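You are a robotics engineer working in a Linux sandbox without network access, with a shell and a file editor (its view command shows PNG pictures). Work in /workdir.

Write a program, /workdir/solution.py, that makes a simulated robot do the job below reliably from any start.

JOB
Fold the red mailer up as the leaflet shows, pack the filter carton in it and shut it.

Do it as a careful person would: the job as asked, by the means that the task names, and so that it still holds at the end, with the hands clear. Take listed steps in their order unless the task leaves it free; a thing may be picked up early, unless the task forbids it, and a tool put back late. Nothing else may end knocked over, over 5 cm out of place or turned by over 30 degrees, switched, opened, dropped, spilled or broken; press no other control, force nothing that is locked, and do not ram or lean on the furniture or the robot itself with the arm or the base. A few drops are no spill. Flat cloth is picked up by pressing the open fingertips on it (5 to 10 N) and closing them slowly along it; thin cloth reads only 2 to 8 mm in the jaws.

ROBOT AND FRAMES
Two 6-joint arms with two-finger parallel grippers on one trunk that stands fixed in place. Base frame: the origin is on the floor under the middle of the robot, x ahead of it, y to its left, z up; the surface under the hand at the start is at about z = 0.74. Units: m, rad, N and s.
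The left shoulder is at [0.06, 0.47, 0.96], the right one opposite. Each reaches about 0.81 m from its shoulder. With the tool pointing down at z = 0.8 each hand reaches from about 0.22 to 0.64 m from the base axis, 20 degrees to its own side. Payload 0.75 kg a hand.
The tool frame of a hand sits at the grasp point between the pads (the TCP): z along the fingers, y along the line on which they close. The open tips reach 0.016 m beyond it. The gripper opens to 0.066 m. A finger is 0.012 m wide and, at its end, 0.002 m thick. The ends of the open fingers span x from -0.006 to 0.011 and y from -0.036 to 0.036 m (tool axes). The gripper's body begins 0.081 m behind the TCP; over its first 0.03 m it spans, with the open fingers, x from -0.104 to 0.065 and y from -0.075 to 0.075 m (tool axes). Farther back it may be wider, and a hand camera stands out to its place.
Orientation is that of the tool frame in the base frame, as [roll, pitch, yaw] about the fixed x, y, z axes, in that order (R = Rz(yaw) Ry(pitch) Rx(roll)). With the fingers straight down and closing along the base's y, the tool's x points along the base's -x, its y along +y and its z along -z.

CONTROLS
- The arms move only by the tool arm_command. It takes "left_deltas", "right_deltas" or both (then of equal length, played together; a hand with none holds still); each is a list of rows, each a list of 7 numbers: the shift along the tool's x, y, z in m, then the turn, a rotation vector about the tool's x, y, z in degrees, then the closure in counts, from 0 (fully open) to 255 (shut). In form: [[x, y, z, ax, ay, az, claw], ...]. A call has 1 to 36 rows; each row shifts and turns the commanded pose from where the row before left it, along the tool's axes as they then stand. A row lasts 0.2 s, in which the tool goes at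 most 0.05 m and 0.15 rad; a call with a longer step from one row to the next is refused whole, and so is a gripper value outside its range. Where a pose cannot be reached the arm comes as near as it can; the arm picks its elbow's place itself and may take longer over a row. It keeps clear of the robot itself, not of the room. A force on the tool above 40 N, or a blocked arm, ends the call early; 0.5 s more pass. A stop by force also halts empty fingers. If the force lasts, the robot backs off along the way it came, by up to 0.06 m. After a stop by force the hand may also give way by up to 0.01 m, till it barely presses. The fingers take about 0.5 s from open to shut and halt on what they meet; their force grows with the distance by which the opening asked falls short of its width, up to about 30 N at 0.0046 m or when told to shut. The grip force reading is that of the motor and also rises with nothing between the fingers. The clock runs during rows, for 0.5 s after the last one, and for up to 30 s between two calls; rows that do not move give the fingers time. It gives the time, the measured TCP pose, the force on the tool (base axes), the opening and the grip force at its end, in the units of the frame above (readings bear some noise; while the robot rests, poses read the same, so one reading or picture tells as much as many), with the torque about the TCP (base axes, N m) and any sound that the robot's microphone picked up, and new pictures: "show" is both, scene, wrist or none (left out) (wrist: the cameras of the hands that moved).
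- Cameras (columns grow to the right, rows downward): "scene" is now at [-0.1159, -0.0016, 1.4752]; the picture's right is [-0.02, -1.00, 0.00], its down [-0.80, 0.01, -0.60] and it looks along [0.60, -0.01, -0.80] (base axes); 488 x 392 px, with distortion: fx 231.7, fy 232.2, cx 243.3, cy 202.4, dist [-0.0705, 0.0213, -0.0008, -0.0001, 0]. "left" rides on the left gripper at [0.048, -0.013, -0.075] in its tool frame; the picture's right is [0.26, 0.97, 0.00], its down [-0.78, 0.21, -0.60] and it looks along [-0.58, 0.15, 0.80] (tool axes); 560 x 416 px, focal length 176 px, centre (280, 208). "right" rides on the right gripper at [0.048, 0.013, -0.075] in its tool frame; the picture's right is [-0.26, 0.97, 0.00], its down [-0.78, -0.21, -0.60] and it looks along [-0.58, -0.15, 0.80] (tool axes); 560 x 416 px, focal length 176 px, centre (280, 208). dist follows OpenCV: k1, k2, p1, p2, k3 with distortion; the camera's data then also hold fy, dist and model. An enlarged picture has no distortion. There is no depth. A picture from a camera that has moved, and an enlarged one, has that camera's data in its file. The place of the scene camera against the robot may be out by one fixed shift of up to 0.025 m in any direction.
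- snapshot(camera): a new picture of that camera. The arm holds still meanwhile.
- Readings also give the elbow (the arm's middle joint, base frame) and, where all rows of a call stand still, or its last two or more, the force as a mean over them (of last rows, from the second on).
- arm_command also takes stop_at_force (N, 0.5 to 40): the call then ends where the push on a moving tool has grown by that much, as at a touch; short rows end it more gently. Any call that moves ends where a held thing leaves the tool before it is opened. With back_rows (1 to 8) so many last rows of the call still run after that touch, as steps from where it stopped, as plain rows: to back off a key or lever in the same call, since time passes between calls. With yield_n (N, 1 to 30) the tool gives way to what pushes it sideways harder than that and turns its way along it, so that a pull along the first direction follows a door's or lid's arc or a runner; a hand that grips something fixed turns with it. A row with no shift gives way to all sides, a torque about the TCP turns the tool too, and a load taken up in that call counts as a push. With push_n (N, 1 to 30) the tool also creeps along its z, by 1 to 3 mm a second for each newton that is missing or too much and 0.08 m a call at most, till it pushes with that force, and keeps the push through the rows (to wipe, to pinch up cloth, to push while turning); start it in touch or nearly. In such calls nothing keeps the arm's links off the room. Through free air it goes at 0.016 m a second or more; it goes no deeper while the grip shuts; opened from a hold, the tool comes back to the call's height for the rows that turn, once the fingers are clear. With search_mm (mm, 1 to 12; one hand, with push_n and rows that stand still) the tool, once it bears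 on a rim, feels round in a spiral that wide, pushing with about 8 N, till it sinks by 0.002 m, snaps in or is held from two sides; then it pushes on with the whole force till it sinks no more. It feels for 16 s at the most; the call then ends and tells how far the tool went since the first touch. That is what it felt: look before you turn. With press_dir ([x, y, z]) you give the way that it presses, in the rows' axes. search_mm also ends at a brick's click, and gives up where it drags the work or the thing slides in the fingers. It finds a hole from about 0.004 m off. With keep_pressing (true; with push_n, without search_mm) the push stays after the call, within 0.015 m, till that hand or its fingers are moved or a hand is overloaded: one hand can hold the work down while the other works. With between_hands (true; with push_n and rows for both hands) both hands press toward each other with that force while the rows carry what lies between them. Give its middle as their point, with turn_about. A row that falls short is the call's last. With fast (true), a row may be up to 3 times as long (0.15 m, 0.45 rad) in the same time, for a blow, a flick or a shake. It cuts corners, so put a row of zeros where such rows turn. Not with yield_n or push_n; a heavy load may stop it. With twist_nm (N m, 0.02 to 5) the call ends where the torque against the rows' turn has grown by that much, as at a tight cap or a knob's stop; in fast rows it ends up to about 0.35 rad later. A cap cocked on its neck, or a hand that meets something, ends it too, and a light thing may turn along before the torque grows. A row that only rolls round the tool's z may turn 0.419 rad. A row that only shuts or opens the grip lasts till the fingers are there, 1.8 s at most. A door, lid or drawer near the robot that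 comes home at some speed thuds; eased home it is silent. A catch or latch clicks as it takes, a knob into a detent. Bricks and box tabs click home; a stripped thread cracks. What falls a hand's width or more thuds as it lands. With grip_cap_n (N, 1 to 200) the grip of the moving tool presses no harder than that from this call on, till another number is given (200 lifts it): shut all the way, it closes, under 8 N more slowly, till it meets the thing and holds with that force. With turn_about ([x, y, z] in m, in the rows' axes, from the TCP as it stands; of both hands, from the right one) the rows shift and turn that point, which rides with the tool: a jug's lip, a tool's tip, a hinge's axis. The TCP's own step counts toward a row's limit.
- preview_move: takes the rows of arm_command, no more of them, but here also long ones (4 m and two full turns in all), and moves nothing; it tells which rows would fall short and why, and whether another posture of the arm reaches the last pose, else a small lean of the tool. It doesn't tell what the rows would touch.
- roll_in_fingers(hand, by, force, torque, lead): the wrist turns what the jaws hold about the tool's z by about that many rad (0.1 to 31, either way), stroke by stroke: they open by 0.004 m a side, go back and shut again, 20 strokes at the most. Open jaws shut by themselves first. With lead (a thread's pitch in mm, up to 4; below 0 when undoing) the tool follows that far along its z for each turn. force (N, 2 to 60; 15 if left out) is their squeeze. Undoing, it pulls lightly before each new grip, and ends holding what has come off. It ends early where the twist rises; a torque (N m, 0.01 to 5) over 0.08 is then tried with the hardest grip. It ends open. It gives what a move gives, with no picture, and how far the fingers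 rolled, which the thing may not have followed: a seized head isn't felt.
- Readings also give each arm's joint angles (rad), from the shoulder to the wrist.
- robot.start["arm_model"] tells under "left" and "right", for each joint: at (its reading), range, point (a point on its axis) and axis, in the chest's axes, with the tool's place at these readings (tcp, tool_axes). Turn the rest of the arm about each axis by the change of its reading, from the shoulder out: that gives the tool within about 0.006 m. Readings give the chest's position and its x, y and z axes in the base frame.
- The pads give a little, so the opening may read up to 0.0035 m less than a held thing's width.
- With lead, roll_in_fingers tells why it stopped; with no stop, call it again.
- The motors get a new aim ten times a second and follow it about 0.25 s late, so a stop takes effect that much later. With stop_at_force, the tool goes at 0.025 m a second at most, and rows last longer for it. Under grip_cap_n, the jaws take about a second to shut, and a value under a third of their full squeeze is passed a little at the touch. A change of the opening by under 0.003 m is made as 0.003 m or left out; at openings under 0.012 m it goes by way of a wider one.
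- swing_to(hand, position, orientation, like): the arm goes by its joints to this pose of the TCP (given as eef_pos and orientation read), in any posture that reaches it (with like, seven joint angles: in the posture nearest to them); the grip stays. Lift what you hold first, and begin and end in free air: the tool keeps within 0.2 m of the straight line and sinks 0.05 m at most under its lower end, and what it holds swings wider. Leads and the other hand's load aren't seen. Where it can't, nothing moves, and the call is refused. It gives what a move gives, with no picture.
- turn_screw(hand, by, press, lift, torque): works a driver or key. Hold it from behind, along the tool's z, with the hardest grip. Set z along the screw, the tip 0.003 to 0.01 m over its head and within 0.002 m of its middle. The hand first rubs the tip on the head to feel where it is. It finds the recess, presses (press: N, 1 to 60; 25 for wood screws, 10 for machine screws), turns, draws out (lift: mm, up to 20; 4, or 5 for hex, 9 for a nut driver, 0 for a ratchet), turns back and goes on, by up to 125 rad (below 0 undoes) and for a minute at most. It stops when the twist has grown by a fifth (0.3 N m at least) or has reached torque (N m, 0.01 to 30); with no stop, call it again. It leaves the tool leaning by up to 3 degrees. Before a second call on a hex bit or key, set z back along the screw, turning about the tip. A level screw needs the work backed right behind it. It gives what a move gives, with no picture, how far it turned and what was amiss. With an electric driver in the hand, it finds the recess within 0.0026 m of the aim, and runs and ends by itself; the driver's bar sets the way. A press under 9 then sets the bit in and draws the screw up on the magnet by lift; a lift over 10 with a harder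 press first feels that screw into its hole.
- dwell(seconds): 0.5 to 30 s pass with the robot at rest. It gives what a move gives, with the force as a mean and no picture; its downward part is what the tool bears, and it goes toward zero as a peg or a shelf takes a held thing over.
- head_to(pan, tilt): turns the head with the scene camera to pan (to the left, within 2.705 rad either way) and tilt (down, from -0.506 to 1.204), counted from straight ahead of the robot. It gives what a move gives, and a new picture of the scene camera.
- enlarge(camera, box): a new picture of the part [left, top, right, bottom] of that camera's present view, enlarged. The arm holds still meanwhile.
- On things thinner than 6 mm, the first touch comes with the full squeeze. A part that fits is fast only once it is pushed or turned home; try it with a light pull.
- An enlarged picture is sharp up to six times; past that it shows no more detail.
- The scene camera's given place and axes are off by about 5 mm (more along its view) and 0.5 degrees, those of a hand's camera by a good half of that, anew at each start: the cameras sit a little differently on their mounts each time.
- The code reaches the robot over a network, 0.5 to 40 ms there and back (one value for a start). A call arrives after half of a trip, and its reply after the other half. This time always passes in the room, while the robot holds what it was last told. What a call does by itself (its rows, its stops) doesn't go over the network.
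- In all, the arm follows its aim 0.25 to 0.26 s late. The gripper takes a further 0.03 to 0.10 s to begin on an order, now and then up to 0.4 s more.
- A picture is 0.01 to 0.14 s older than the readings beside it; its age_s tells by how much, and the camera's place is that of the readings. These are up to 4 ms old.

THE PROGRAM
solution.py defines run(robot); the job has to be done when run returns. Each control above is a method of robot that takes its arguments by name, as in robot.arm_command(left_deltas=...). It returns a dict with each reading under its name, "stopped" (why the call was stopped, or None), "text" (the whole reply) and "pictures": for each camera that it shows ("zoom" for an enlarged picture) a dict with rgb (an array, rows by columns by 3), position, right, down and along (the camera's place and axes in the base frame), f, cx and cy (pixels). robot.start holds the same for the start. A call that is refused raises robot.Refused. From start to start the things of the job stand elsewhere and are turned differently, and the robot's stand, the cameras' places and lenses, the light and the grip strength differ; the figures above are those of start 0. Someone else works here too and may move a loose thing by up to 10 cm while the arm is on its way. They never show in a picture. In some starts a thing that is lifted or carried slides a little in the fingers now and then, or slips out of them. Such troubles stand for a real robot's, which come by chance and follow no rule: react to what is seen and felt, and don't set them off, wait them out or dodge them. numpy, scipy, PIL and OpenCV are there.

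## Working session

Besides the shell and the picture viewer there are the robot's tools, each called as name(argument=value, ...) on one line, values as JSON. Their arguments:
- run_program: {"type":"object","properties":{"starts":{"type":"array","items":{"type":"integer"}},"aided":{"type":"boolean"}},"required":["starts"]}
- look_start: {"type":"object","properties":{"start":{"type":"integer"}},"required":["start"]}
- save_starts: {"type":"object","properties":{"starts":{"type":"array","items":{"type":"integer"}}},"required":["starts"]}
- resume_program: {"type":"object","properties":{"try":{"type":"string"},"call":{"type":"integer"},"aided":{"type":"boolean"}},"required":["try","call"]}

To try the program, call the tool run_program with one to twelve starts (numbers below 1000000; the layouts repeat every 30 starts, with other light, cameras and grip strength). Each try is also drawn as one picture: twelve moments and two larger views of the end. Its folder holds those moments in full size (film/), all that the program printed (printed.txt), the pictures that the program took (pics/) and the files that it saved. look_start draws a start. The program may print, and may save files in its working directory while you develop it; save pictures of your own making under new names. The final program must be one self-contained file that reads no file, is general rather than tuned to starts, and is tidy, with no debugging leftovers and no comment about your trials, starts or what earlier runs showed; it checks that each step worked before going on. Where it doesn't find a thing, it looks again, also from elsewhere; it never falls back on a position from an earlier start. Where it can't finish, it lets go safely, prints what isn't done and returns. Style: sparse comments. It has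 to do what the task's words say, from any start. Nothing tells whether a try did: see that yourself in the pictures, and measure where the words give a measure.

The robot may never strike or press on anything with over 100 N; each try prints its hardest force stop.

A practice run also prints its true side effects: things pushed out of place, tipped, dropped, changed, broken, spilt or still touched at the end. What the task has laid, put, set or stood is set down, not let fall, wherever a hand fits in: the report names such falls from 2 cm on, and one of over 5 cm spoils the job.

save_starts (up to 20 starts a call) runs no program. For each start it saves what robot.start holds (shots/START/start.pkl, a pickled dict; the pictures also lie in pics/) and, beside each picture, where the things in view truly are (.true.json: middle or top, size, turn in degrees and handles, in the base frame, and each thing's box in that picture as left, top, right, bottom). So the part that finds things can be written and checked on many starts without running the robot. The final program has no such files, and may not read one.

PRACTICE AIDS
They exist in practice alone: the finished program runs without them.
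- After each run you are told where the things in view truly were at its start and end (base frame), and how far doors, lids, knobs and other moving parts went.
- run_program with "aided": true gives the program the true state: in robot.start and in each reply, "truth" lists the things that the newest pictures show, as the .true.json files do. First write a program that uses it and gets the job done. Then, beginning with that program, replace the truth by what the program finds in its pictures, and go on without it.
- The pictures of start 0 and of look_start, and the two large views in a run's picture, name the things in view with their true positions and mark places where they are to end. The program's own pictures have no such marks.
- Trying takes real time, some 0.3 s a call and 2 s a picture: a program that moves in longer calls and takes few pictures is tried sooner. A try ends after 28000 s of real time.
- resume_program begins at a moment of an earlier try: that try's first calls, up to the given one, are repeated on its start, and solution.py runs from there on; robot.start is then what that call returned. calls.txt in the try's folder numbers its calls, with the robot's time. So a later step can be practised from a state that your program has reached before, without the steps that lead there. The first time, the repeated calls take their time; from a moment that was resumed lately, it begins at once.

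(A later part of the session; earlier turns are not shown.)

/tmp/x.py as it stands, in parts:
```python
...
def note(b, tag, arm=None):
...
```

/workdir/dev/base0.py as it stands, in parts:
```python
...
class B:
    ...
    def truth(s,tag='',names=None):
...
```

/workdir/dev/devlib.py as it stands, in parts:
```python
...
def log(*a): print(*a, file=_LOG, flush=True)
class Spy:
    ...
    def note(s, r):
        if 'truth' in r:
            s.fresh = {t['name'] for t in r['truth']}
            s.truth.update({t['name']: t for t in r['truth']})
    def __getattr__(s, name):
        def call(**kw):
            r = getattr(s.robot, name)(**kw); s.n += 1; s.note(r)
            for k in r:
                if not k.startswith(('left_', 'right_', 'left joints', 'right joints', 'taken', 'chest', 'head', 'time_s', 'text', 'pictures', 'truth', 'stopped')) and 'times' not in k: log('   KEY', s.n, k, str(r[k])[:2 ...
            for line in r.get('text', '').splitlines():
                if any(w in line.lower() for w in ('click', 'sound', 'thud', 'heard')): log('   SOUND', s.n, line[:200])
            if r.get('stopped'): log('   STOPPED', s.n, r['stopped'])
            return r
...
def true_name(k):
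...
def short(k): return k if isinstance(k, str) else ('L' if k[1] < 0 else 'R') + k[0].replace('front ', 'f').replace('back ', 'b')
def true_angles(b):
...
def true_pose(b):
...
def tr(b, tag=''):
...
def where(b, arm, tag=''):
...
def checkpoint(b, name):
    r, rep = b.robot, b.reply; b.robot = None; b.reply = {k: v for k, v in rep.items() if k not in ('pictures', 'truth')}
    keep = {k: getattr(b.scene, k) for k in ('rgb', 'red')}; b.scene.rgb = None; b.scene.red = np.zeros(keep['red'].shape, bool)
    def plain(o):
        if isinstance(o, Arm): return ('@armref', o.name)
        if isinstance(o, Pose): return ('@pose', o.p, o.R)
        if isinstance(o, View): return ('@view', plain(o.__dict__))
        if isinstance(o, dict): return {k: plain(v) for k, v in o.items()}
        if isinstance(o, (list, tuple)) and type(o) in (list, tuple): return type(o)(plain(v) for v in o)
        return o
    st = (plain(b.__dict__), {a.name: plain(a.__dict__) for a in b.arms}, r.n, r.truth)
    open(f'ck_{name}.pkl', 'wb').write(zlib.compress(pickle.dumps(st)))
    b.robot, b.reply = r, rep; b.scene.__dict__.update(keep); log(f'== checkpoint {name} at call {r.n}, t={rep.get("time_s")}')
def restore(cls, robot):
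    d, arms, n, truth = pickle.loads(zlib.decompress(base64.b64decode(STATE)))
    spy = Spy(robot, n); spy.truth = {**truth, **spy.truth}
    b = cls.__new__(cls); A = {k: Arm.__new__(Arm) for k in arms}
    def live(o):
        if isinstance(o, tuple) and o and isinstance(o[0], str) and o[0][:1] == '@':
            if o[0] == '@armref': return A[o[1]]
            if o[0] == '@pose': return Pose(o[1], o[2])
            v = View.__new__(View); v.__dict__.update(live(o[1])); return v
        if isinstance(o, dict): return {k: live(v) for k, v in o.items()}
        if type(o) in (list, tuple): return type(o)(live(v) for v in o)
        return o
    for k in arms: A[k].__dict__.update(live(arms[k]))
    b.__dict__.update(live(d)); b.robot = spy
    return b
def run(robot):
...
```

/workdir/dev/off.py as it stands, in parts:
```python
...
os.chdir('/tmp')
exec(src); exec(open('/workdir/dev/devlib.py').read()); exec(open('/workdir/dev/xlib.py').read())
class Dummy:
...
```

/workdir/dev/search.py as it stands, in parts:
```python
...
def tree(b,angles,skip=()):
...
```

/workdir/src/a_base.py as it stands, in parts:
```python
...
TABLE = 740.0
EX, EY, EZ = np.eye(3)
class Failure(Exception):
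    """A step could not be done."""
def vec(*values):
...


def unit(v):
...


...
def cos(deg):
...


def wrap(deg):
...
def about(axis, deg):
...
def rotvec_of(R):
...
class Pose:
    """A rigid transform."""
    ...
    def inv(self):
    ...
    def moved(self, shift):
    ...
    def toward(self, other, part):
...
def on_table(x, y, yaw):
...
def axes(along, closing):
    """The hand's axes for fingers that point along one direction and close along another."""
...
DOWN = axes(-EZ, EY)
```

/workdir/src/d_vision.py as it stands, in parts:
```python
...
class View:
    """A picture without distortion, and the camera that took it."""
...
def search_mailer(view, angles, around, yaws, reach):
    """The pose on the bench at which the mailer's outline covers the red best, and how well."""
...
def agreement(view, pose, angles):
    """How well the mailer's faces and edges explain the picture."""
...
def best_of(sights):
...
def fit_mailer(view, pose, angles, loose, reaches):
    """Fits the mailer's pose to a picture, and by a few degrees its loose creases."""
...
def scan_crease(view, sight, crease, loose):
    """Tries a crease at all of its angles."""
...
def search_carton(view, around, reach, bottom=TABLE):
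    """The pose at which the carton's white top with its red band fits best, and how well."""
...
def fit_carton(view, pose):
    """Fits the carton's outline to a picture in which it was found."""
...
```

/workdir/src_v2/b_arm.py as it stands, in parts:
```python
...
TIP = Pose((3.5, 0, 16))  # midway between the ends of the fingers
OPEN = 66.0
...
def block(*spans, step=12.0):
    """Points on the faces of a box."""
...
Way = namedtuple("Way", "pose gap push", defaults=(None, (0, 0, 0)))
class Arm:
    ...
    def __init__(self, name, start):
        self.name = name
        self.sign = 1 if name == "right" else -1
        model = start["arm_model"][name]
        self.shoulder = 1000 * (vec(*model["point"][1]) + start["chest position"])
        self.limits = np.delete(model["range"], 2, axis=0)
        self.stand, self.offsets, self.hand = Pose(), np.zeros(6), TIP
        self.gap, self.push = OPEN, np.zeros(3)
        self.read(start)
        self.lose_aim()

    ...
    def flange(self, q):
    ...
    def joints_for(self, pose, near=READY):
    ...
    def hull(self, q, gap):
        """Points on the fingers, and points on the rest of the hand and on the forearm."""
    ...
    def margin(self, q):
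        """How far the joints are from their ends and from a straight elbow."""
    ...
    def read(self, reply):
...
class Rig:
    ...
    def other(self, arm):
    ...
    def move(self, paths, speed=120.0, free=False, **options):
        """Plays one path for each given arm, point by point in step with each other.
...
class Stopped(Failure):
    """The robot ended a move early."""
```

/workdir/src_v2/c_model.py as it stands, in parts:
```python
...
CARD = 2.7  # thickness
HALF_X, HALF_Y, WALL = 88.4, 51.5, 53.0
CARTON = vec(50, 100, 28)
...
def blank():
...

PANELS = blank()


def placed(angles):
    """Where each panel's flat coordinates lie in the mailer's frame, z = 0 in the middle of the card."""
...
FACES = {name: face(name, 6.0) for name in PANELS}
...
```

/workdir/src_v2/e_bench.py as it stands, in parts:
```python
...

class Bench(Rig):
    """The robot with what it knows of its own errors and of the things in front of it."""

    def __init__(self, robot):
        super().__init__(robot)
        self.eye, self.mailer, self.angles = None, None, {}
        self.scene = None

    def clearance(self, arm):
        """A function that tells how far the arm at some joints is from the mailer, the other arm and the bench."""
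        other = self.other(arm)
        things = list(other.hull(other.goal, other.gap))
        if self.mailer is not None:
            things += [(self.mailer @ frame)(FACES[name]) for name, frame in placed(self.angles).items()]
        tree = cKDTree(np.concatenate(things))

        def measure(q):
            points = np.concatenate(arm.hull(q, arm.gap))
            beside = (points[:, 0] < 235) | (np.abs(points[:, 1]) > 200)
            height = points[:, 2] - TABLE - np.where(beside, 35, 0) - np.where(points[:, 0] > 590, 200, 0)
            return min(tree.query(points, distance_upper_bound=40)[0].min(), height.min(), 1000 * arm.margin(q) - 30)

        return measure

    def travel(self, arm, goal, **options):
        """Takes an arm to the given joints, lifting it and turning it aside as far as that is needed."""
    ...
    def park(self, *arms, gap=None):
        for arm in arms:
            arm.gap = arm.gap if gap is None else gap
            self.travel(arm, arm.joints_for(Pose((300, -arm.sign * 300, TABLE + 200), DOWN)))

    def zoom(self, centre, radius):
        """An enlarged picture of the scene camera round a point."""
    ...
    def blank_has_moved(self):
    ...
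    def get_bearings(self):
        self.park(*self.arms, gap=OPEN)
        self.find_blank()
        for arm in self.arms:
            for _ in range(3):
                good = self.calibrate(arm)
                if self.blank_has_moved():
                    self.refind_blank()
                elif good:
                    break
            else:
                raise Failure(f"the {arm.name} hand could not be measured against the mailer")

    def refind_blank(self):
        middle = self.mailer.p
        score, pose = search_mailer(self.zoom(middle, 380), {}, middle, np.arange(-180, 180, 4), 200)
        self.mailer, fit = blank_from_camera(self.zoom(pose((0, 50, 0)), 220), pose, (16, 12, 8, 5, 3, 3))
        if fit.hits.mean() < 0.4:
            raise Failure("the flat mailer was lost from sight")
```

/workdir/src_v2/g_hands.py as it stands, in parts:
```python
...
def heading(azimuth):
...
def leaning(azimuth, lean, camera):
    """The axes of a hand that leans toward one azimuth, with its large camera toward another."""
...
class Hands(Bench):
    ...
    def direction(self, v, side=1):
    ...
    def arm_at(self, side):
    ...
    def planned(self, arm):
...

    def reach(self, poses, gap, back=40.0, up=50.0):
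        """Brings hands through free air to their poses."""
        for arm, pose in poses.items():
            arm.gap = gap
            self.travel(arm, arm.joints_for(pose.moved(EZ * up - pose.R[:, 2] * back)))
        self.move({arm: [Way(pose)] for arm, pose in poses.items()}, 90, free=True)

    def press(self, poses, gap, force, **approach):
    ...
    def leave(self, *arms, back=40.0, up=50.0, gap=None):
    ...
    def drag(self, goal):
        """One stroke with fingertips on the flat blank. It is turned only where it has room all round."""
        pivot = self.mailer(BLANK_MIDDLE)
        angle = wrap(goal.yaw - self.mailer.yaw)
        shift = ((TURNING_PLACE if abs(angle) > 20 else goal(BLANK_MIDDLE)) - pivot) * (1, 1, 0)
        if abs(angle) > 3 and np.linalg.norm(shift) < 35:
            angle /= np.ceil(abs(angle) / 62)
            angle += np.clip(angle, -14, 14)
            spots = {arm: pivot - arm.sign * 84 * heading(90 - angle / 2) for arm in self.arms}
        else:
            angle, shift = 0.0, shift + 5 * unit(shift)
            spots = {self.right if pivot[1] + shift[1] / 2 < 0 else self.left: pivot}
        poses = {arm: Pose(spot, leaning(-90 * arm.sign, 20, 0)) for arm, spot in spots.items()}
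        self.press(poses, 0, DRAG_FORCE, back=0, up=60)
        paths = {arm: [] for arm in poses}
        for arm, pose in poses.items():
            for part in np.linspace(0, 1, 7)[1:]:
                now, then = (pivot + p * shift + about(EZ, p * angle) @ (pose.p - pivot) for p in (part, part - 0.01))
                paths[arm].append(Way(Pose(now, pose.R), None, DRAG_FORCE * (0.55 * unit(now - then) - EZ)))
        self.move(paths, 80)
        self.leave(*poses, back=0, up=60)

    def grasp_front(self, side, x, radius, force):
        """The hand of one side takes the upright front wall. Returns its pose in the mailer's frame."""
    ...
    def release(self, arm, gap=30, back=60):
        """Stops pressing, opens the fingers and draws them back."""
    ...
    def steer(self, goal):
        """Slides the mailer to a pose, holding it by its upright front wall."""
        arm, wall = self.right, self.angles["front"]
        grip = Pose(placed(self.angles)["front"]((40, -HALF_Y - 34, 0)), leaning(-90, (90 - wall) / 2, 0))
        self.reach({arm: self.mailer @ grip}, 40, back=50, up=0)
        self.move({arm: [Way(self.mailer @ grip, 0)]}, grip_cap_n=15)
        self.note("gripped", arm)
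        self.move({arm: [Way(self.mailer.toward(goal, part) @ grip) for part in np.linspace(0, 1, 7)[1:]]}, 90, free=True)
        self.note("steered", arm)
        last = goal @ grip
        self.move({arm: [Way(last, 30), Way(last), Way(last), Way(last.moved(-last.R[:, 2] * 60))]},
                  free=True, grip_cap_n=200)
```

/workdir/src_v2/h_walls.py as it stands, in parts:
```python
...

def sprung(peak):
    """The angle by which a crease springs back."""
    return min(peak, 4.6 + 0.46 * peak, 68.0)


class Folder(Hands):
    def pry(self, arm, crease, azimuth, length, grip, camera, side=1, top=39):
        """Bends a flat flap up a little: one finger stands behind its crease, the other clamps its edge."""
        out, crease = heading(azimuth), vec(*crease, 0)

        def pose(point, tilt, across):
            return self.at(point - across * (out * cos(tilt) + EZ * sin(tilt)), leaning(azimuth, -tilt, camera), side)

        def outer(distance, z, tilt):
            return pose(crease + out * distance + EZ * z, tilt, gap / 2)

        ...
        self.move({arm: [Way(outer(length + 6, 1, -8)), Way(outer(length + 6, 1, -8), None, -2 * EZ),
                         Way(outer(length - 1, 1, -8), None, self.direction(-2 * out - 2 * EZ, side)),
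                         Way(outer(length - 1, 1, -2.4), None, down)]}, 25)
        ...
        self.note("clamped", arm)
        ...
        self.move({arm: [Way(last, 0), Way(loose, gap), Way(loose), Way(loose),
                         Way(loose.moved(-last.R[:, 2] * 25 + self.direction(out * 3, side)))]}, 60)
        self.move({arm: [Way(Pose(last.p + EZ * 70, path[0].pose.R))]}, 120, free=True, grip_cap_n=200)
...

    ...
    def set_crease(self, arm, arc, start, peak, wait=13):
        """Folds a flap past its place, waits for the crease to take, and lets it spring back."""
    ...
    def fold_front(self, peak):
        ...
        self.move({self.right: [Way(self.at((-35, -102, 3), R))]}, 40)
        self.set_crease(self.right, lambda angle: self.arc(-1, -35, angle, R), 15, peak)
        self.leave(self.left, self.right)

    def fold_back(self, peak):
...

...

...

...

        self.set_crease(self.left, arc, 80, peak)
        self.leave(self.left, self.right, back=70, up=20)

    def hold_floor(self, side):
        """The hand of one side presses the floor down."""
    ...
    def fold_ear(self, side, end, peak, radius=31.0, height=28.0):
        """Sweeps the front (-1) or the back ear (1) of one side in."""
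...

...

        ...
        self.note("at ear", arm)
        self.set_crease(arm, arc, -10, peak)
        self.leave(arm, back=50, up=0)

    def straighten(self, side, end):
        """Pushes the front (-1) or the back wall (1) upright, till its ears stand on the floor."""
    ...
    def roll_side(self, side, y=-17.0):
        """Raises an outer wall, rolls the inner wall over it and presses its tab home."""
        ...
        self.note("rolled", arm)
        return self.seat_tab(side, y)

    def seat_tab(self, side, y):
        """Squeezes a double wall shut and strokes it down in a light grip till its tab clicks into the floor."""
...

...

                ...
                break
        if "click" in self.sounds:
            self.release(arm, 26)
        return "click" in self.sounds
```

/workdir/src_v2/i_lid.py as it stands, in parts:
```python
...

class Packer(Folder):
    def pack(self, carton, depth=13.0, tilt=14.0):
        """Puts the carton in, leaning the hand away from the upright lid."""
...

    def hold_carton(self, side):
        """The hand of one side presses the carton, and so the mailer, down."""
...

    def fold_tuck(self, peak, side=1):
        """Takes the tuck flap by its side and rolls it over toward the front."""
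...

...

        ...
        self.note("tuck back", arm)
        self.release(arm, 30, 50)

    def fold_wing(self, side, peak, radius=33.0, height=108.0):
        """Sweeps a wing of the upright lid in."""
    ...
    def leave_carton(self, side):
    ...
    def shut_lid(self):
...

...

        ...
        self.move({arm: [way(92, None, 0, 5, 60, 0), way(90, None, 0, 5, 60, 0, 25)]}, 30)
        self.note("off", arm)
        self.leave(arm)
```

```bash
cd /workdir && python3 - <<'E'
p='src/e_bench.py'; s=open(p).read()
s=s.replace('''class Bench(Rig):
    """The robot with what it knows of its own errors and of the things in front of it."""

    def __init__(self, robot):
        super().__init__(robot)
        self.eye, self.mailer, self.angles = None, None, {}
        self.scene = None
''','''BENCH_MIDDLE = vec(420, -60, TABLE)


class Moved(Stopped):
    """A thing is no longer where the hand was heading."""


class Bench(Rig):
    """The robot with what it knows of its own errors and of the things in front of it."""

    def __init__(self, robot):
        super().__init__(robot)
        self.scene = self.eye = self.mailer = self.carton = None
        self.angles = dict.fromkeys(CREASES, 0.0)
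        self.loose = list(CREASES)  # the creases that nothing holds yet
        self.untouched = False

    def body(self):
        """Points all over the mailer."""
        return np.concatenate([(self.mailer @ frame)(FACES[name]) for name, frame in placed(self.angles).items()])
''')
s=s.replace('''        things = list(other.hull(other.goal, other.gap))
        if self.mailer is not None:
            things += [(self.mailer @ frame)(FACES[name]) for name, frame in placed(self.angles).items()]
        tree''','''        things = [*other.hull(other.goal, other.gap)] + ([self.body()] if self.mailer else [])
        tree''')
s=s.replace('''            arm.gap = arm.gap if gap is None else gap
            self.travel(arm, arm.joints_for(Pose((300, -arm.sign * 300, TABLE + 200), DOWN)))
''','''            rest = arm.joints_for(Pose((300, -arm.sign * 300, TABLE + 200), DOWN))
            arm.gap = arm.gap if gap is None else gap
            if np.abs(rest - arm.goal).max() > 0.01:
                self.travel(arm, rest)
''')
s=s[:s.index('    def refind_blank')]
s=s.replace('self.refind_blank()','self.look()')
s+='''    def views(self, centre, radius):
        """Pictures of a place: from the head, then a wider one with the arms aside, then from each hand."""
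        yield self.zoom(centre, radius)
        self.park(*self.arms)
        yield self.zoom(centre, radius + 130)
        for arm in self.arms:
            back = unit(unit((arm.shoulder - centre) * (1, 1, 0)) + 1.2 * EZ)
            q = arm.joints_for(Pose(centre + 260 * back, axes(-back, EY)))
            if arm.lens and arm.margin(q) > 0.1:
                picture = self.travel(arm, q, show="wrist")["pictures"][arm.name]
                view = View(picture, arm.flange(arm.q) @ arm.lens)
                self.park(arm)
                yield view

    def framing(self):
        """The middle and the radius of a picture that shows the whole mailer."""
        local = self.eye.inv()(self.body())
        low, high = local.min(0), local.max(0)
        return self.eye((low + high) / 2), max((high - low)[:2] / (2.4, 2)) + 35

    def locate(self, view, angles, turns):
        """The mailer with these creases, where it last was or wherever it fits better."""
        _, pose = search_mailer(view, angles, self.mailer.p, self.mailer.yaw + turns, 130)
        _, pose = search_mailer(view, angles, pose.p, pose.yaw + np.arange(-4, 5, 2), 30)
        return best_of(fit_mailer(view, guess, angles, (), (8, 5, 3)) for guess in (self.mailer, pose))

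    def look(self, creases=(), before=None):
        """Finds where the mailer is now, and how far the given creases are folded."""
        turns = np.arange(-40, 41, 5)
        for view in self.views(*self.framing()):
            sight = best_of(self.locate(view, angles, turns) for angles in (self.angles, before) if angles)
            sight = fit_mailer(view, sight.pose, sight.angles, self.loose, (5, 3, 2))
            for crease in creases:
                sight = scan_crease(view, sight, crease, self.loose)
            self.note_sight(sight)
            if sight.hits > 0.72:
                self.mailer, self.angles, self.untouched = sight.pose, sight.angles, True
                return
            turns, creases = np.arange(-180, 180, 5), [*creases, *(c for c in self.loose if c not in creases)]
        raise Failure("the mailer was lost from sight")

    def watch_mailer(self):
        """A last look before the hands touch the mailer."""
        view = self.zoom(*self.framing())
        sight = self.locate(view, self.angles, np.arange(-40, 41, 5))
        shift = np.linalg.norm((sight.pose @ self.mailer.inv())(self.body()) - self.body(), axis=1).max()
        if shift > 5 and sight.hits > 0.6 and sight.score > agreement(view, self.mailer, self.angles) + 50:
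            self.mailer = sight.pose
            raise Moved("the mailer was moved")

    def find_carton(self):
        """Finds the carton on the bench."""
        centre, reach = (self.carton.p, 130) if self.carton else (BENCH_MIDDLE - 150 * EY, 220)
        for view in self.views(centre, reach + 40):
            score, pose = search_carton(view, centre, reach)
            if score > 0.6:
                close = self.zoom(pose.p, 125)
                score, pose = search_carton(close, pose.p, 15)
                pose, hits = fit_carton(close, pose)
                self.note_carton(pose, score, hits)
                if score > 0.6 and hits > 0.4:
                    self.carton = pose
                    return
            centre, reach = BENCH_MIDDLE, 330
        raise Failure("the carton was not found")

    def watch_carton(self):
        """A last look before the fingers go down beside the carton."""
        view = self.zoom(self.carton.p, 170)
        score, pose = search_carton(view, self.carton.p, 115)
        pose, hits = fit_carton(view, pose)
        self.note_carton(pose, score, hits)
        change = self.carton.inv() @ pose
        if score > 0.6 and (abs(change.p[0]) > 5 or abs(change.p[1]) > 22 or abs(wrap(2 * change.yaw)) > 16):
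            self.carton = pose
            raise Moved("the carton was moved")

    def carton_is_in(self):
        view = self.zoom(self.mailer((0, 20, 30)), 150)
        score, pose = search_carton(view, self.mailer.p, 60, TABLE + CARD)
        inside = self.mailer.inv() @ pose
        self.note("carton in the box %.2f %s %.0f" % (score, inside.p, inside.yaw))
        return score > 1.0 and abs(inside.p[0]) < 42 and abs(inside.p[1]) < 24 and abs(cos(inside.yaw)) < 0.45
'''
open(p,'w').write(s)

p='src/b_arm.py'; s=open(p).read()
s=s.replace("self.stand, self.offsets, self.hand = Pose(), np.zeros(6), TIP","self.stand, self.offsets, self.hand, self.lens = Pose(), np.zeros(6), TIP, None")
open(p,'w').write(s)
p='src/c_model.py'; s=open(p).read()
s=s.replace("PANELS = blank()\n","PANELS = blank()\nCREASES = [name for name in PANELS if name != \"floor\"]\n")
open(p,'w').write(s)

p='src/g_hands.py'; s=open(p).read()
s=s.replace('''    def reach(self, poses, gap, back=40.0, up=50.0):''','''    def reach(self, poses, gap, back=40.0, up=50.0, watch=None):''')
s=s.replace('''        self.move({arm: [Way(pose)] for arm, pose in poses.items()}, 90, free=True)
''','''        if watch or self.untouched:
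            self.untouched = False
            (watch or self.watch_mailer)()
        self.move({arm: [Way(pose)] for arm, pose in poses.items()}, 90, free=True)
''')
s+='''
    def bring(self, goal, within=12.0):
        """Moves the mailer to a pose on the bench."""
        for _ in range(12):
            if abs(wrap(goal.yaw - self.mailer.yaw)) < within / 2.4 and np.linalg.norm(goal.p - self.mailer.p) < within:
                return self.park(*self.arms)
            start = self.mailer
            self.mailer = (self.steer if self.angles["front"] > 50 else self.drag)(goal)
            self.look(was=start)
        raise Failure("the mailer could not be moved to where the hands can work on it")

    def back_off(self):
        """Sets down what is carried, stops pressing, opens the fingers and draws both hands clear."""
        for arm in self.arms:
            for _ in range(3):
                try:
                    if self.carrying and arm.width > 40 and arm.gap == 0:
                        height = max(arm.pose.p[2] - self.carrying.p[2], 0)
                        self.move({arm: [Way(self.carrying.moved(EZ * height)), Way(self.carrying)]}, 60)
                    if arm.pose.p[2] < TABLE + 195:
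                        self.release(arm, OPEN if arm.width > 1.2 else 0, 50)
                    break
                except Failure:
                    self.carrying = None
        self.carrying = None
'''
s=s.replace('''        """One stroke with fingertips on the flat blank. It is turned only where it has room all round."""''','''        """One stroke with fingertips on the flat blank, which is turned only where it has room all round.

        Returns where the blank should be then.
        """''')
s=s.replace('''            angle /= np.ceil(abs(angle) / 62)
            angle += np.clip(angle, -14, 14)
''','''            angle /= np.ceil(abs(angle) / 62)
            there = Pose(pivot + shift, about(EZ, angle)) @ Pose(-pivot) @ self.mailer
            angle += np.clip(angle, -14, 14)
''')
s=s.replace('''            angle, shift = 0.0, shift + 5 * unit(shift)
''','''            there, angle, shift = self.mailer.moved(shift), 0.0, shift + 5 * unit(shift)
''')
s=s.replace('''        self.leave(*poses, back=0, up=60)
''','''        self.leave(*poses, back=0, up=60)
        return there
''')
s=s.replace('''        last = goal @ grip
        self.move({arm: [Way(last, 30), Way(last), Way(last), Way(last.moved(-last.R[:, 2] * 60))]},
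                  free=True, grip_cap_n=200)
''','''        self.release(arm)
        return goal
''')
open(p,'w').write(s)

p='src/e_bench.py'; s=open(p).read()
s=s.replace('''    def locate(self, view, angles, turns):
        """The mailer with these creases, where it last was or wherever it fits better."""
        _, pose = search_mailer(view, angles, self.mailer.p, self.mailer.yaw + turns, 130)
        _, pose = search_mailer(view, angles, pose.p, pose.yaw + np.arange(-4, 5, 2), 30)
        return best_of(fit_mailer(view, guess, angles, (), (8, 5, 3)) for guess in (self.mailer, pose))
''','''    def locate(self, view, angles, turns):
        """The mailer with these creases, where it should be or wherever it fits better."""
        _, pose = search_mailer(view, angles, self.mailer.p, self.mailer.yaw + turns, 130)
        _, pose = search_mailer(view, angles, pose.p, pose.yaw + np.arange(-4, 5, 2), 30)
        return best_of(fit_mailer(view, guess, angles, (), (8, 5, 3)) for guess in (self.mailer, pose))
''')
open(p,'w').write(s)
p='src/g_hands.py'; s=open(p).read()
s=s.replace('''            start = self.mailer
''','').replace("self.look(was=start)","self.look()")
open(p,'w').write(s)
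E
grep -n "carrying" src/*.py
```

```text
src/b_arm.py:153:    carrying, sounds = False, []
src/b_arm.py:250:            if slid and not self.carrying:
src/g_hands.py:134:                    if self.carrying and arm.width > 40 and arm.gap == 0:
src/g_hands.py:135:                        height = max(arm.pose.p[2] - self.carrying.p[2], 0)
src/g_hands.py:136:                        self.move({arm: [Way(self.carrying.moved(EZ * height)), Way(self.carrying)]}, 60)
src/g_hands.py:141:                    self.carrying = None
src/g_hands.py:142:        self.carrying = None
```

```bash
cd /workdir && python3 - <<'E'
p='src/i_lid.py'; s=open(p).read()
a=s.index('    def pack('); e=s.index('    def hold_carton')
s=s[:a]+'''    def take_carton(self, target, depth=13.0):
        """The right hand takes the carton. Returns the hand's poses here and with the carton at the target."""
        arm, options = self.right, []
        measure = self.clearance(arm)
        for half, camera in np.ndindex(2, 2):
            grip = Pose((0, 0, CARTON[2] - depth), leaning(0, 0, 90 + 180 * camera))
            take, put = self.carton @ Pose(R=about(EZ, 180 * half)) @ grip, target @ grip
            q = [arm.joints_for(pose) for pose in (take, put)]
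            room = min(0.6, *map(arm.margin, q), *(0.3 + measure(arm.joints_for(pose.moved(EZ * 30))) / 30
                                                   for pose in (take, put) if abs(pose.p[1]) > 150))
            options.append((room - 0.1 * abs(q[0][5] - q[1][5]), take, put))
        _, take, put = max(options, key=lambda option: option[0])
        self.reach({arm: take}, OPEN, back=45, up=0, watch=self.watch_carton)
        self.move({arm: [Way(take, 0)] * 6}, grip_cap_n=25)
        self.note("took", arm)
        self.carrying = take
        self.check_hold()
        self.move({arm: [Way(take.moved(EZ * 15))]}, 60, free=True)
        return take, put

    def check_hold(self):
        if abs(self.right.width - CARTON[0]) > 5:
            raise Stopped("the carton is not between the fingers")

    def put_carton(self, put, gap):
        arm = self.right
        self.check_hold()
        self.move({arm: [Way(put.moved(-put.R[:, 2] * 10))]}, 60, free=True)
        self.move({arm: [Way(put, None, -2 * EZ)]}, 25)
        self.note("down", arm)
        self.carrying = None
        self.move({arm: [Way(put, gap), Way(put), Way(put), Way(put), Way(put.moved(-put.R[:, 2] * 68))]}, 60,
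                  grip_cap_n=200)

    def carton_in_the_way(self):
        x, y, _ = self.carton(block(*zip(CARTON * -0.5, CARTON * 0.5))).T
        return np.any((y > -215) | (np.abs(x - TRAY_PLACE.p[0] + 17) < 60) & (y > -300))

    def set_carton_aside(self):
        _, put = self.take_carton(CARTON_PLACE)
        self.move({self.right: [Way(put.moved(EZ * 15))]}, 120, free=True)
        self.carton = CARTON_PLACE
        self.put_carton(put, OPEN)

    def pack(self, tilt=14.0):
        """Puts the carton in, leaning the hand away from the upright lid."""
        arm = self.right
        edge = self.mailer @ Pose((0, -19, CARD), about(EX, tilt))
        take, put = self.take_carton(edge @ Pose((0, CARTON[0] / 2, 0), about(EZ, 90)))
        over = put.moved(-put.R[:, 2] * 68)
        beside = over.moved(self.direction(EX * 165))
        low = Pose((*beside.p[:2], take.p[2] + 20), beside.R)
        self.move({arm: [Way(take.toward(low, part).moved(EZ * 15 * (1 - part))) for part in (0.33, 0.67, 1)]},
                  120, free=True)
        self.check_hold()
        self.move({arm: [Way(beside), Way(over)]}, 120, free=True)
        self.note("over", arm)
        self.put_carton(put, 57)
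        self.move({arm: [Way(over.moved(self.direction(vec(60, -20, 30))))]}, free=True)

'''+s[e:]
s=s.replace('''class Packer(Folder):
''','''CARTON_PLACE = on_table(525, -275, 90)


class Packer(Folder):
''')
s=s.replace('''        self.release(arm, 30, 50)
''','''        self.release(arm, 30, 50)
        self.angles["tuck"] = 56.0
''')
s=s.replace('''        self.set_crease(arm, arc, -10, peak)
        self.leave(arm, back=50, up=0)
''','''        self.set_crease(arm, arc, -10, peak)
        self.angles["wing", side] = 88.0
        self.leave(arm, back=50, up=0)
''')
s=s.replace('''        self.note("off", arm)
''','''        self.note("off", arm)
        self.angles.update(lid=91.0, tuck=88.0)
''')
open(p,'w').write(s)

p='src/h_walls.py'; s=open(p).read()
s=s.replace('''def sprung(peak):''','''# Where the mailer has to lie for the hands to get at the front wall, at the back wall and at the rest.
FRONT_PLACE, BACK_PLACE, TRAY_PLACE = on_table(372, -50, 0), on_table(345, -35, -32), on_table(408, 12, -90)


def sprung(peak):''')
s=s.replace('''15, peak)
''','''15, peak)
        self.angles["front"] = 85.0
''')
s=s.replace('''arc, 80, peak)
''','''arc, 80, peak)
        self.angles["back"] = 83.0
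''')
s=s.replace('''        self.set_crease(arm, arc, -10, peak)
''','''        self.set_crease(arm, arc, -10, peak)
        self.angles[ear(side, end)] = 85.0
''')
s=s.replace('''class Folder(Hands):''','''def ear(side, end):
    return ("front ear" if end < 0 else "back ear"), side


class Folder(Hands):''')
s=s.replace('''        if "click" in self.sounds:
            self.release(arm, 26)
        return "click" in self.sounds
''','''        return "click" in self.sounds
''')
s=s.replace('''        return self.seat_tab(side, y)
''','''        seated = self.seat_tab(side, y)
        self.release(arm, 26 if seated else OPEN)
        chain = [(name, side) for name in ("outer", "top", "inner")]
        self.angles.update(zip(chain, (90.0, 82.0, 97.0) if seated else (50.0, 53.0, 44.0)))
        if seated:
            self.angles.update(dict.fromkeys(["front", "back", ear(side, -1), ear(side, 1)], 89.0))
            self.loose = [name for name in self.loose if name not in (*chain[1:], ear(side, -1), ear(side, 1))]
''')
open(p,'w').write(s)

p='src/e_bench.py'; s=open(p).read()
s=s.replace('''            height = points[:, 2] - TABLE - np.where(beside, 35, 0) - np.where(points[:, 0] > 590, 200, 0)
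            return min(tree.query(points, distance_upper_bound=40)[0].min(), height.min(), 1000 * arm.margin(q) - 30)
''','''            height = points[:, 2] - TABLE
            return min(tree.query(points, distance_upper_bound=40)[0].min(), (height - 35 * beside).min(),
                       np.maximum(605 + 0.2 * height - points[:, 0], height - 260).min(), 1000 * arm.margin(q) - 30)
''')
open(p,'w').write(s)

open('src/j_job.py','w').write('''

# ---------------------------------------------------------------- the job

class Job(Packer):
    def achieve(self, what, done, action, place=None, creases=(), within=12.0, tries=4):
        """Repeats an action till the pictures show that it has worked."""
        for _ in range(tries):
            if done():
                return
            before = dict(self.angles)
            try:
                if place:
                    self.bring(place, within)
                self.note("== " + what)
                action()
            except Stopped as stop:
                self.note("stopped: %s" % stop)
                self.back_off()
            self.park(*self.arms)
            self.look(creases, before)
        if not done():
            raise Failure(f"the robot did not manage {what}")

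    def folded(self, crease, angle):
        return lambda: self.angles[crease] > angle

    def clear_the_way(self):
        def done():
            self.find_carton()
            return not self.carton_in_the_way()

        self.achieve("to set the carton aside", done, self.set_carton_aside)

    def raise_front(self):
        def action():
            if self.angles["front"] > 7:
                self.fold_front(140)
            elif self.pry(self.right, (-45, -HALF_Y), -90, WALL, 19):
                self.angles["front"] = 13.0

        self.achieve("to fold the front wall up", self.folded("front", 74), action, FRONT_PLACE, ["front"], tries=6)

    def raise_back(self):
        def lift_tuck():
            if self.pry(self.left, (-20, 204.3), 90, 46.5, 18):
                self.angles["tuck"] = 15.0

        self.achieve("to get under the lid", self.folded("tuck", 7), lift_tuck, FRONT_PLACE, ["tuck"])
        self.achieve("to fold the back wall up", self.folded("back", 70), lambda: self.fold_back(147),
                     BACK_PLACE, ["back", "lid"])

    def fold_ears(self):
        for side in (1, -1):
            def open_ends():
                return [end for end in (-1, 1) if self.angles[ear(side, end)] < 68]

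            def action():
                self.hold_floor(-side)
                for end in open_ends():
                    self.fold_ear(side, end, 142)
                self.leave(self.arm_at(-side), back=80, up=10)

            self.achieve("to fold the ears in", lambda: not open_ends(), action, TRAY_PLACE,
                         ["back", "front", ear(side, -1), ear(side, 1)])

    def square_walls(self):
        def leaning_ends():
            return [end for end, wall in ((1, "back"), (-1, "front")) if self.angles[wall] < 80]

        def action():
            self.hold_floor(1)
            for end in leaning_ends():
                self.straighten(-1, end)
            self.leave(self.right, back=80, up=10)

        self.achieve("to set the walls upright", lambda: not leaning_ends(), action, TRAY_PLACE, ["back", "front"])

    def roll_sides(self):
        for side in (-1, 1):
            self.achieve("to lock the side walls", self.folded(("outer", side), 84), lambda: self.roll_side(side),
                         TRAY_PLACE, [("outer", side)], tries=1)

    def pack_carton(self):
        def action():
            self.find_carton()
            self.pack()

        self.achieve("to pack the carton", self.carton_is_in, action, TRAY_PLACE, within=20)

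    def fold_flaps(self):
        for side in (1, -1):
            def action():
                self.hold_carton(-side)
                if self.angles["tuck"] < 40:
                    self.fold_tuck(112, side)
                if self.angles["wing", side] < 76:
                    self.fold_wing(side, 142)
                self.leave_carton(-side)

            self.achieve("to fold the lid's flaps in", lambda: self.angles["tuck"] > 40 and self.angles["wing", side] > 76,
                         action, TRAY_PLACE, ["lid", "tuck", ("wing", side)], within=24)

    def close(self):
        self.achieve("to shut the lid", self.folded("lid", 85), self.shut_lid, None, ["lid"], tries=1)

    def stages(self):
        return [("find the mailer", self.get_bearings), ("make room", self.clear_the_way),
                ("fold the front wall up", self.raise_front), ("fold the back wall up", self.raise_back),
                ("fold the ears in", self.fold_ears), ("set the walls upright", self.square_walls),
                ("lock the side walls", self.roll_sides), ("pack the carton", self.pack_carton),
                ("fold the lid's flaps in", self.fold_flaps), ("shut the lid", self.close)]


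def run(robot):
    job = Job(robot)
    stages = job.stages()
    try:
        while stages:
            stages[0][1]()
            stages.pop(0)
        print("The mailer is folded, packed and shut.")
    except (Failure, robot.Refused) as trouble:
        print(f"Gave up: {trouble}. Not done: {', '.join(name for name, _ in stages)}.")
        job.back_off()
''')
p='src/h_walls.py'; s=open(p).read()
s=s.replace("def pry(self, arm, crease, azimuth, length, grip, camera, side=1, top=39):","def pry(self, arm, crease, azimuth, length, grip, top=39):")
s=s.replace("leaning(azimuth, -tilt, camera), side)","leaning(azimuth, -tilt, 0))").replace("self.direction(-2 * out - 2 * EZ, side))","self.direction(-2 * out - 2 * EZ))").replace("self.direction(out * 3, side)","self.direction(out * 3)")
open(p,'w').write(s)
p='src/e_bench.py'; s=open(p).read()
s=s.replace('''        for arm in self.arms:
            for _ in range(3):
                good''','''        self.note_found()
        for arm in self.arms:
            for _ in range(3):
                good''')
s=s.replace('''                if self.blank_has_moved():''','''                self.note_calibration(arm, good)
                if self.blank_has_moved():''')
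open(p,'w').write(s)
E
cat > dev/xlib.py <<'E'
DRY = False
def look(b, tag, P=(0, 30, 30), r=230):
    v = b.zoom(b.mailer(P), r); tr(b, tag); return v
def ang(b, k): return b.robot.truth[true_name(k)]['now']
def sync(b):
    t = true_pose(b)
    if not hasattr(b, 'shift'): b.shift = b.mailer @ t.inv()
    b.mailer = b.shift @ t; b.angles = true_angles(b)
def has_truth(b): return not DRY and 'red mailer' in b.robot.truth and hasattr(b, 'shift')
def note(b, tag, arm=None):
    if DRY: return
    txt = ''
    if arm:
        g = b.planned(arm); B = b.mailer.inv()
        txt = f"{arm.name[0]} {B(arm.pose.p)} err{B.R @ (arm.pose.p - g.p)} F{B.R @ vec(*b.reply[arm.name + '_force'])} w{arm.width:.1f}"
    if not has_truth(b): return log(f"[{b.robot.n}] {tag} {txt}")
    m = b.robot.truth['red mailer']
    t = b.mailer.inv() @ b.shift @ true_pose(b); now = true_angles(b); old = getattr(b, 'noted', {}); b.noted = {**now, **{k: v for k, v in old.items() if abs(now[k] - v) < 1}}
    log(f"[{b.robot.n}] {tag} {txt} | d{t.p[:2]} {t.yaw:.0f} z{m['centre'][2]*1000-740:.0f} t{m['tilt']}", ' '.join(f"{short(k)}={v:.0f}" for k, v in now.items() if abs(v - old.get(k, 0)) >= 1))
def note_found(b):
    if 'red mailer' in b.robot.truth: b.shift = b.mailer @ true_pose(b).inv()
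    log(f'[{b.robot.n}] found', b.mailer.p, '%.1f' % b.mailer.yaw, 'shift', (b.mailer.p - true_pose(b).p, wrap(b.mailer.yaw - true_pose(b).yaw)) if hasattr(b, 'shift') else '')
def note_calibration(b, arm, good):
    log(f'[{b.robot.n}] calibrated', arm.name, good, getattr(arm, 'quality', None), 'offs', np.degrees(arm.offsets), 'hand', arm.hand.p, np.degrees(rotvec_of(arm.hand.R)))
def note_sight(b, s):
    if DRY: return
    txt = ' '.join(f"{short(k)}={v:.0f}" for k, v in s.angles.items() if abs(v) > 3 and k in b.loose)
    if has_truth(b):
        t = s.pose.inv() @ b.shift @ true_pose(b); now = true_angles(b)
        txt += f" | off{t.p[:2]} {t.yaw:.1f} " + ' '.join(f"TRUE {short(k)}={v:.0f}" for k, v in now.items() if abs(v - s.angles[k]) > 3.5)
    log(f"[{b.robot.n}] t{b.reply.get('time_s', 0):.0f} SEEN {s.pose.p[:2]} {s.pose.yaw:.0f} h{s.hits:.2f} {txt}")
def true_carton(b):
    c = b.robot.truth['filter carton']; return b.shift @ on_table(1000 * c['centre'][0], 1000 * c['centre'][1], c['yaw'])
def note_carton(b, pose, score, hits):
    txt = ''
    if has_truth(b) and 'filter carton' in b.robot.truth:
        t = pose.inv() @ true_carton(b); txt = f"off{t.p[:2]} {wrap(2 * t.yaw) / 2:.1f}"
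    log(f"[{b.robot.n}] CARTON {pose.p[:2]} {pose.yaw:.0f} s{score:.2f} h{hits:.2f} {txt}")
for _f in (note, note_found, note_calibration, note_sight, note_carton): setattr(Rig, _f.__name__, _f)
def stages(b, first=0, last=99):
    for k, (name, go) in enumerate(b.stages()):
        if first <= k <= last:
            log('#### stage', k, name)
            try: go()
            except Failure as e:
                log('GAVE UP', e); print('GAVE UP', k, name, e); checkpoint(b, 'fail'); b.back_off(); return False
            checkpoint(b, str(k))
    print('stages done; robot s', b.reply.get('time_s')); return True
E
python3 - <<'E'
p='/workdir/dev/devlib.py'; s=open(p).read()
s=s.replace('''            s.truth.update({t['name']: t for t in r['truth']})
''','''            for t in r['truth']:
                o = s.truth.get(t['name'])
                if o and t['name'] in ('red mailer', 'filter carton') and np.linalg.norm(np.subtract(o['centre'], t['centre'])) > 0.012:
                    log('   JUMP', s.n, t['name'], o['centre'], o['yaw'], '->', t['centre'], t['yaw'], t['tilt'], 'hands', [r.get(k + '_eef_pos') for k in ('left', 'right')])
            s.truth.update({t['name']: t for t in r['truth']})
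''')
s=s.replace("keep = {k: getattr(b.scene, k) for k in ('rgb', 'red')}","b.scene.__dict__.pop('evidence', None); keep = {k: getattr(b.scene, k) for k in ('rgb', 'red')}")
s=s.replace("    b.__dict__.update(live(d)); b.robot = spy\n","""    b.__dict__.update(dict(loose=list(CREASES), untouched=False, carton=None)); b.__dict__.update(live(d)); b.robot = spy
    b.angles = {**dict.fromkeys(CREASES, 0.0), **b.angles}
""")
s=s.replace("            for line in r.get('text', '').splitlines():\n                if any(w in line.lower() for w in ('click', 'sound', 'thud', 'heard')): log('   SOUND', s.n, line[:200])\n","")
open(p,'w').write(s)
E
cat > dev/x1.py <<'E'
def experiment(b):
    stages(b, 0, 2)
E
./x.sh dev/x1.py
```

```text
(no output)
```

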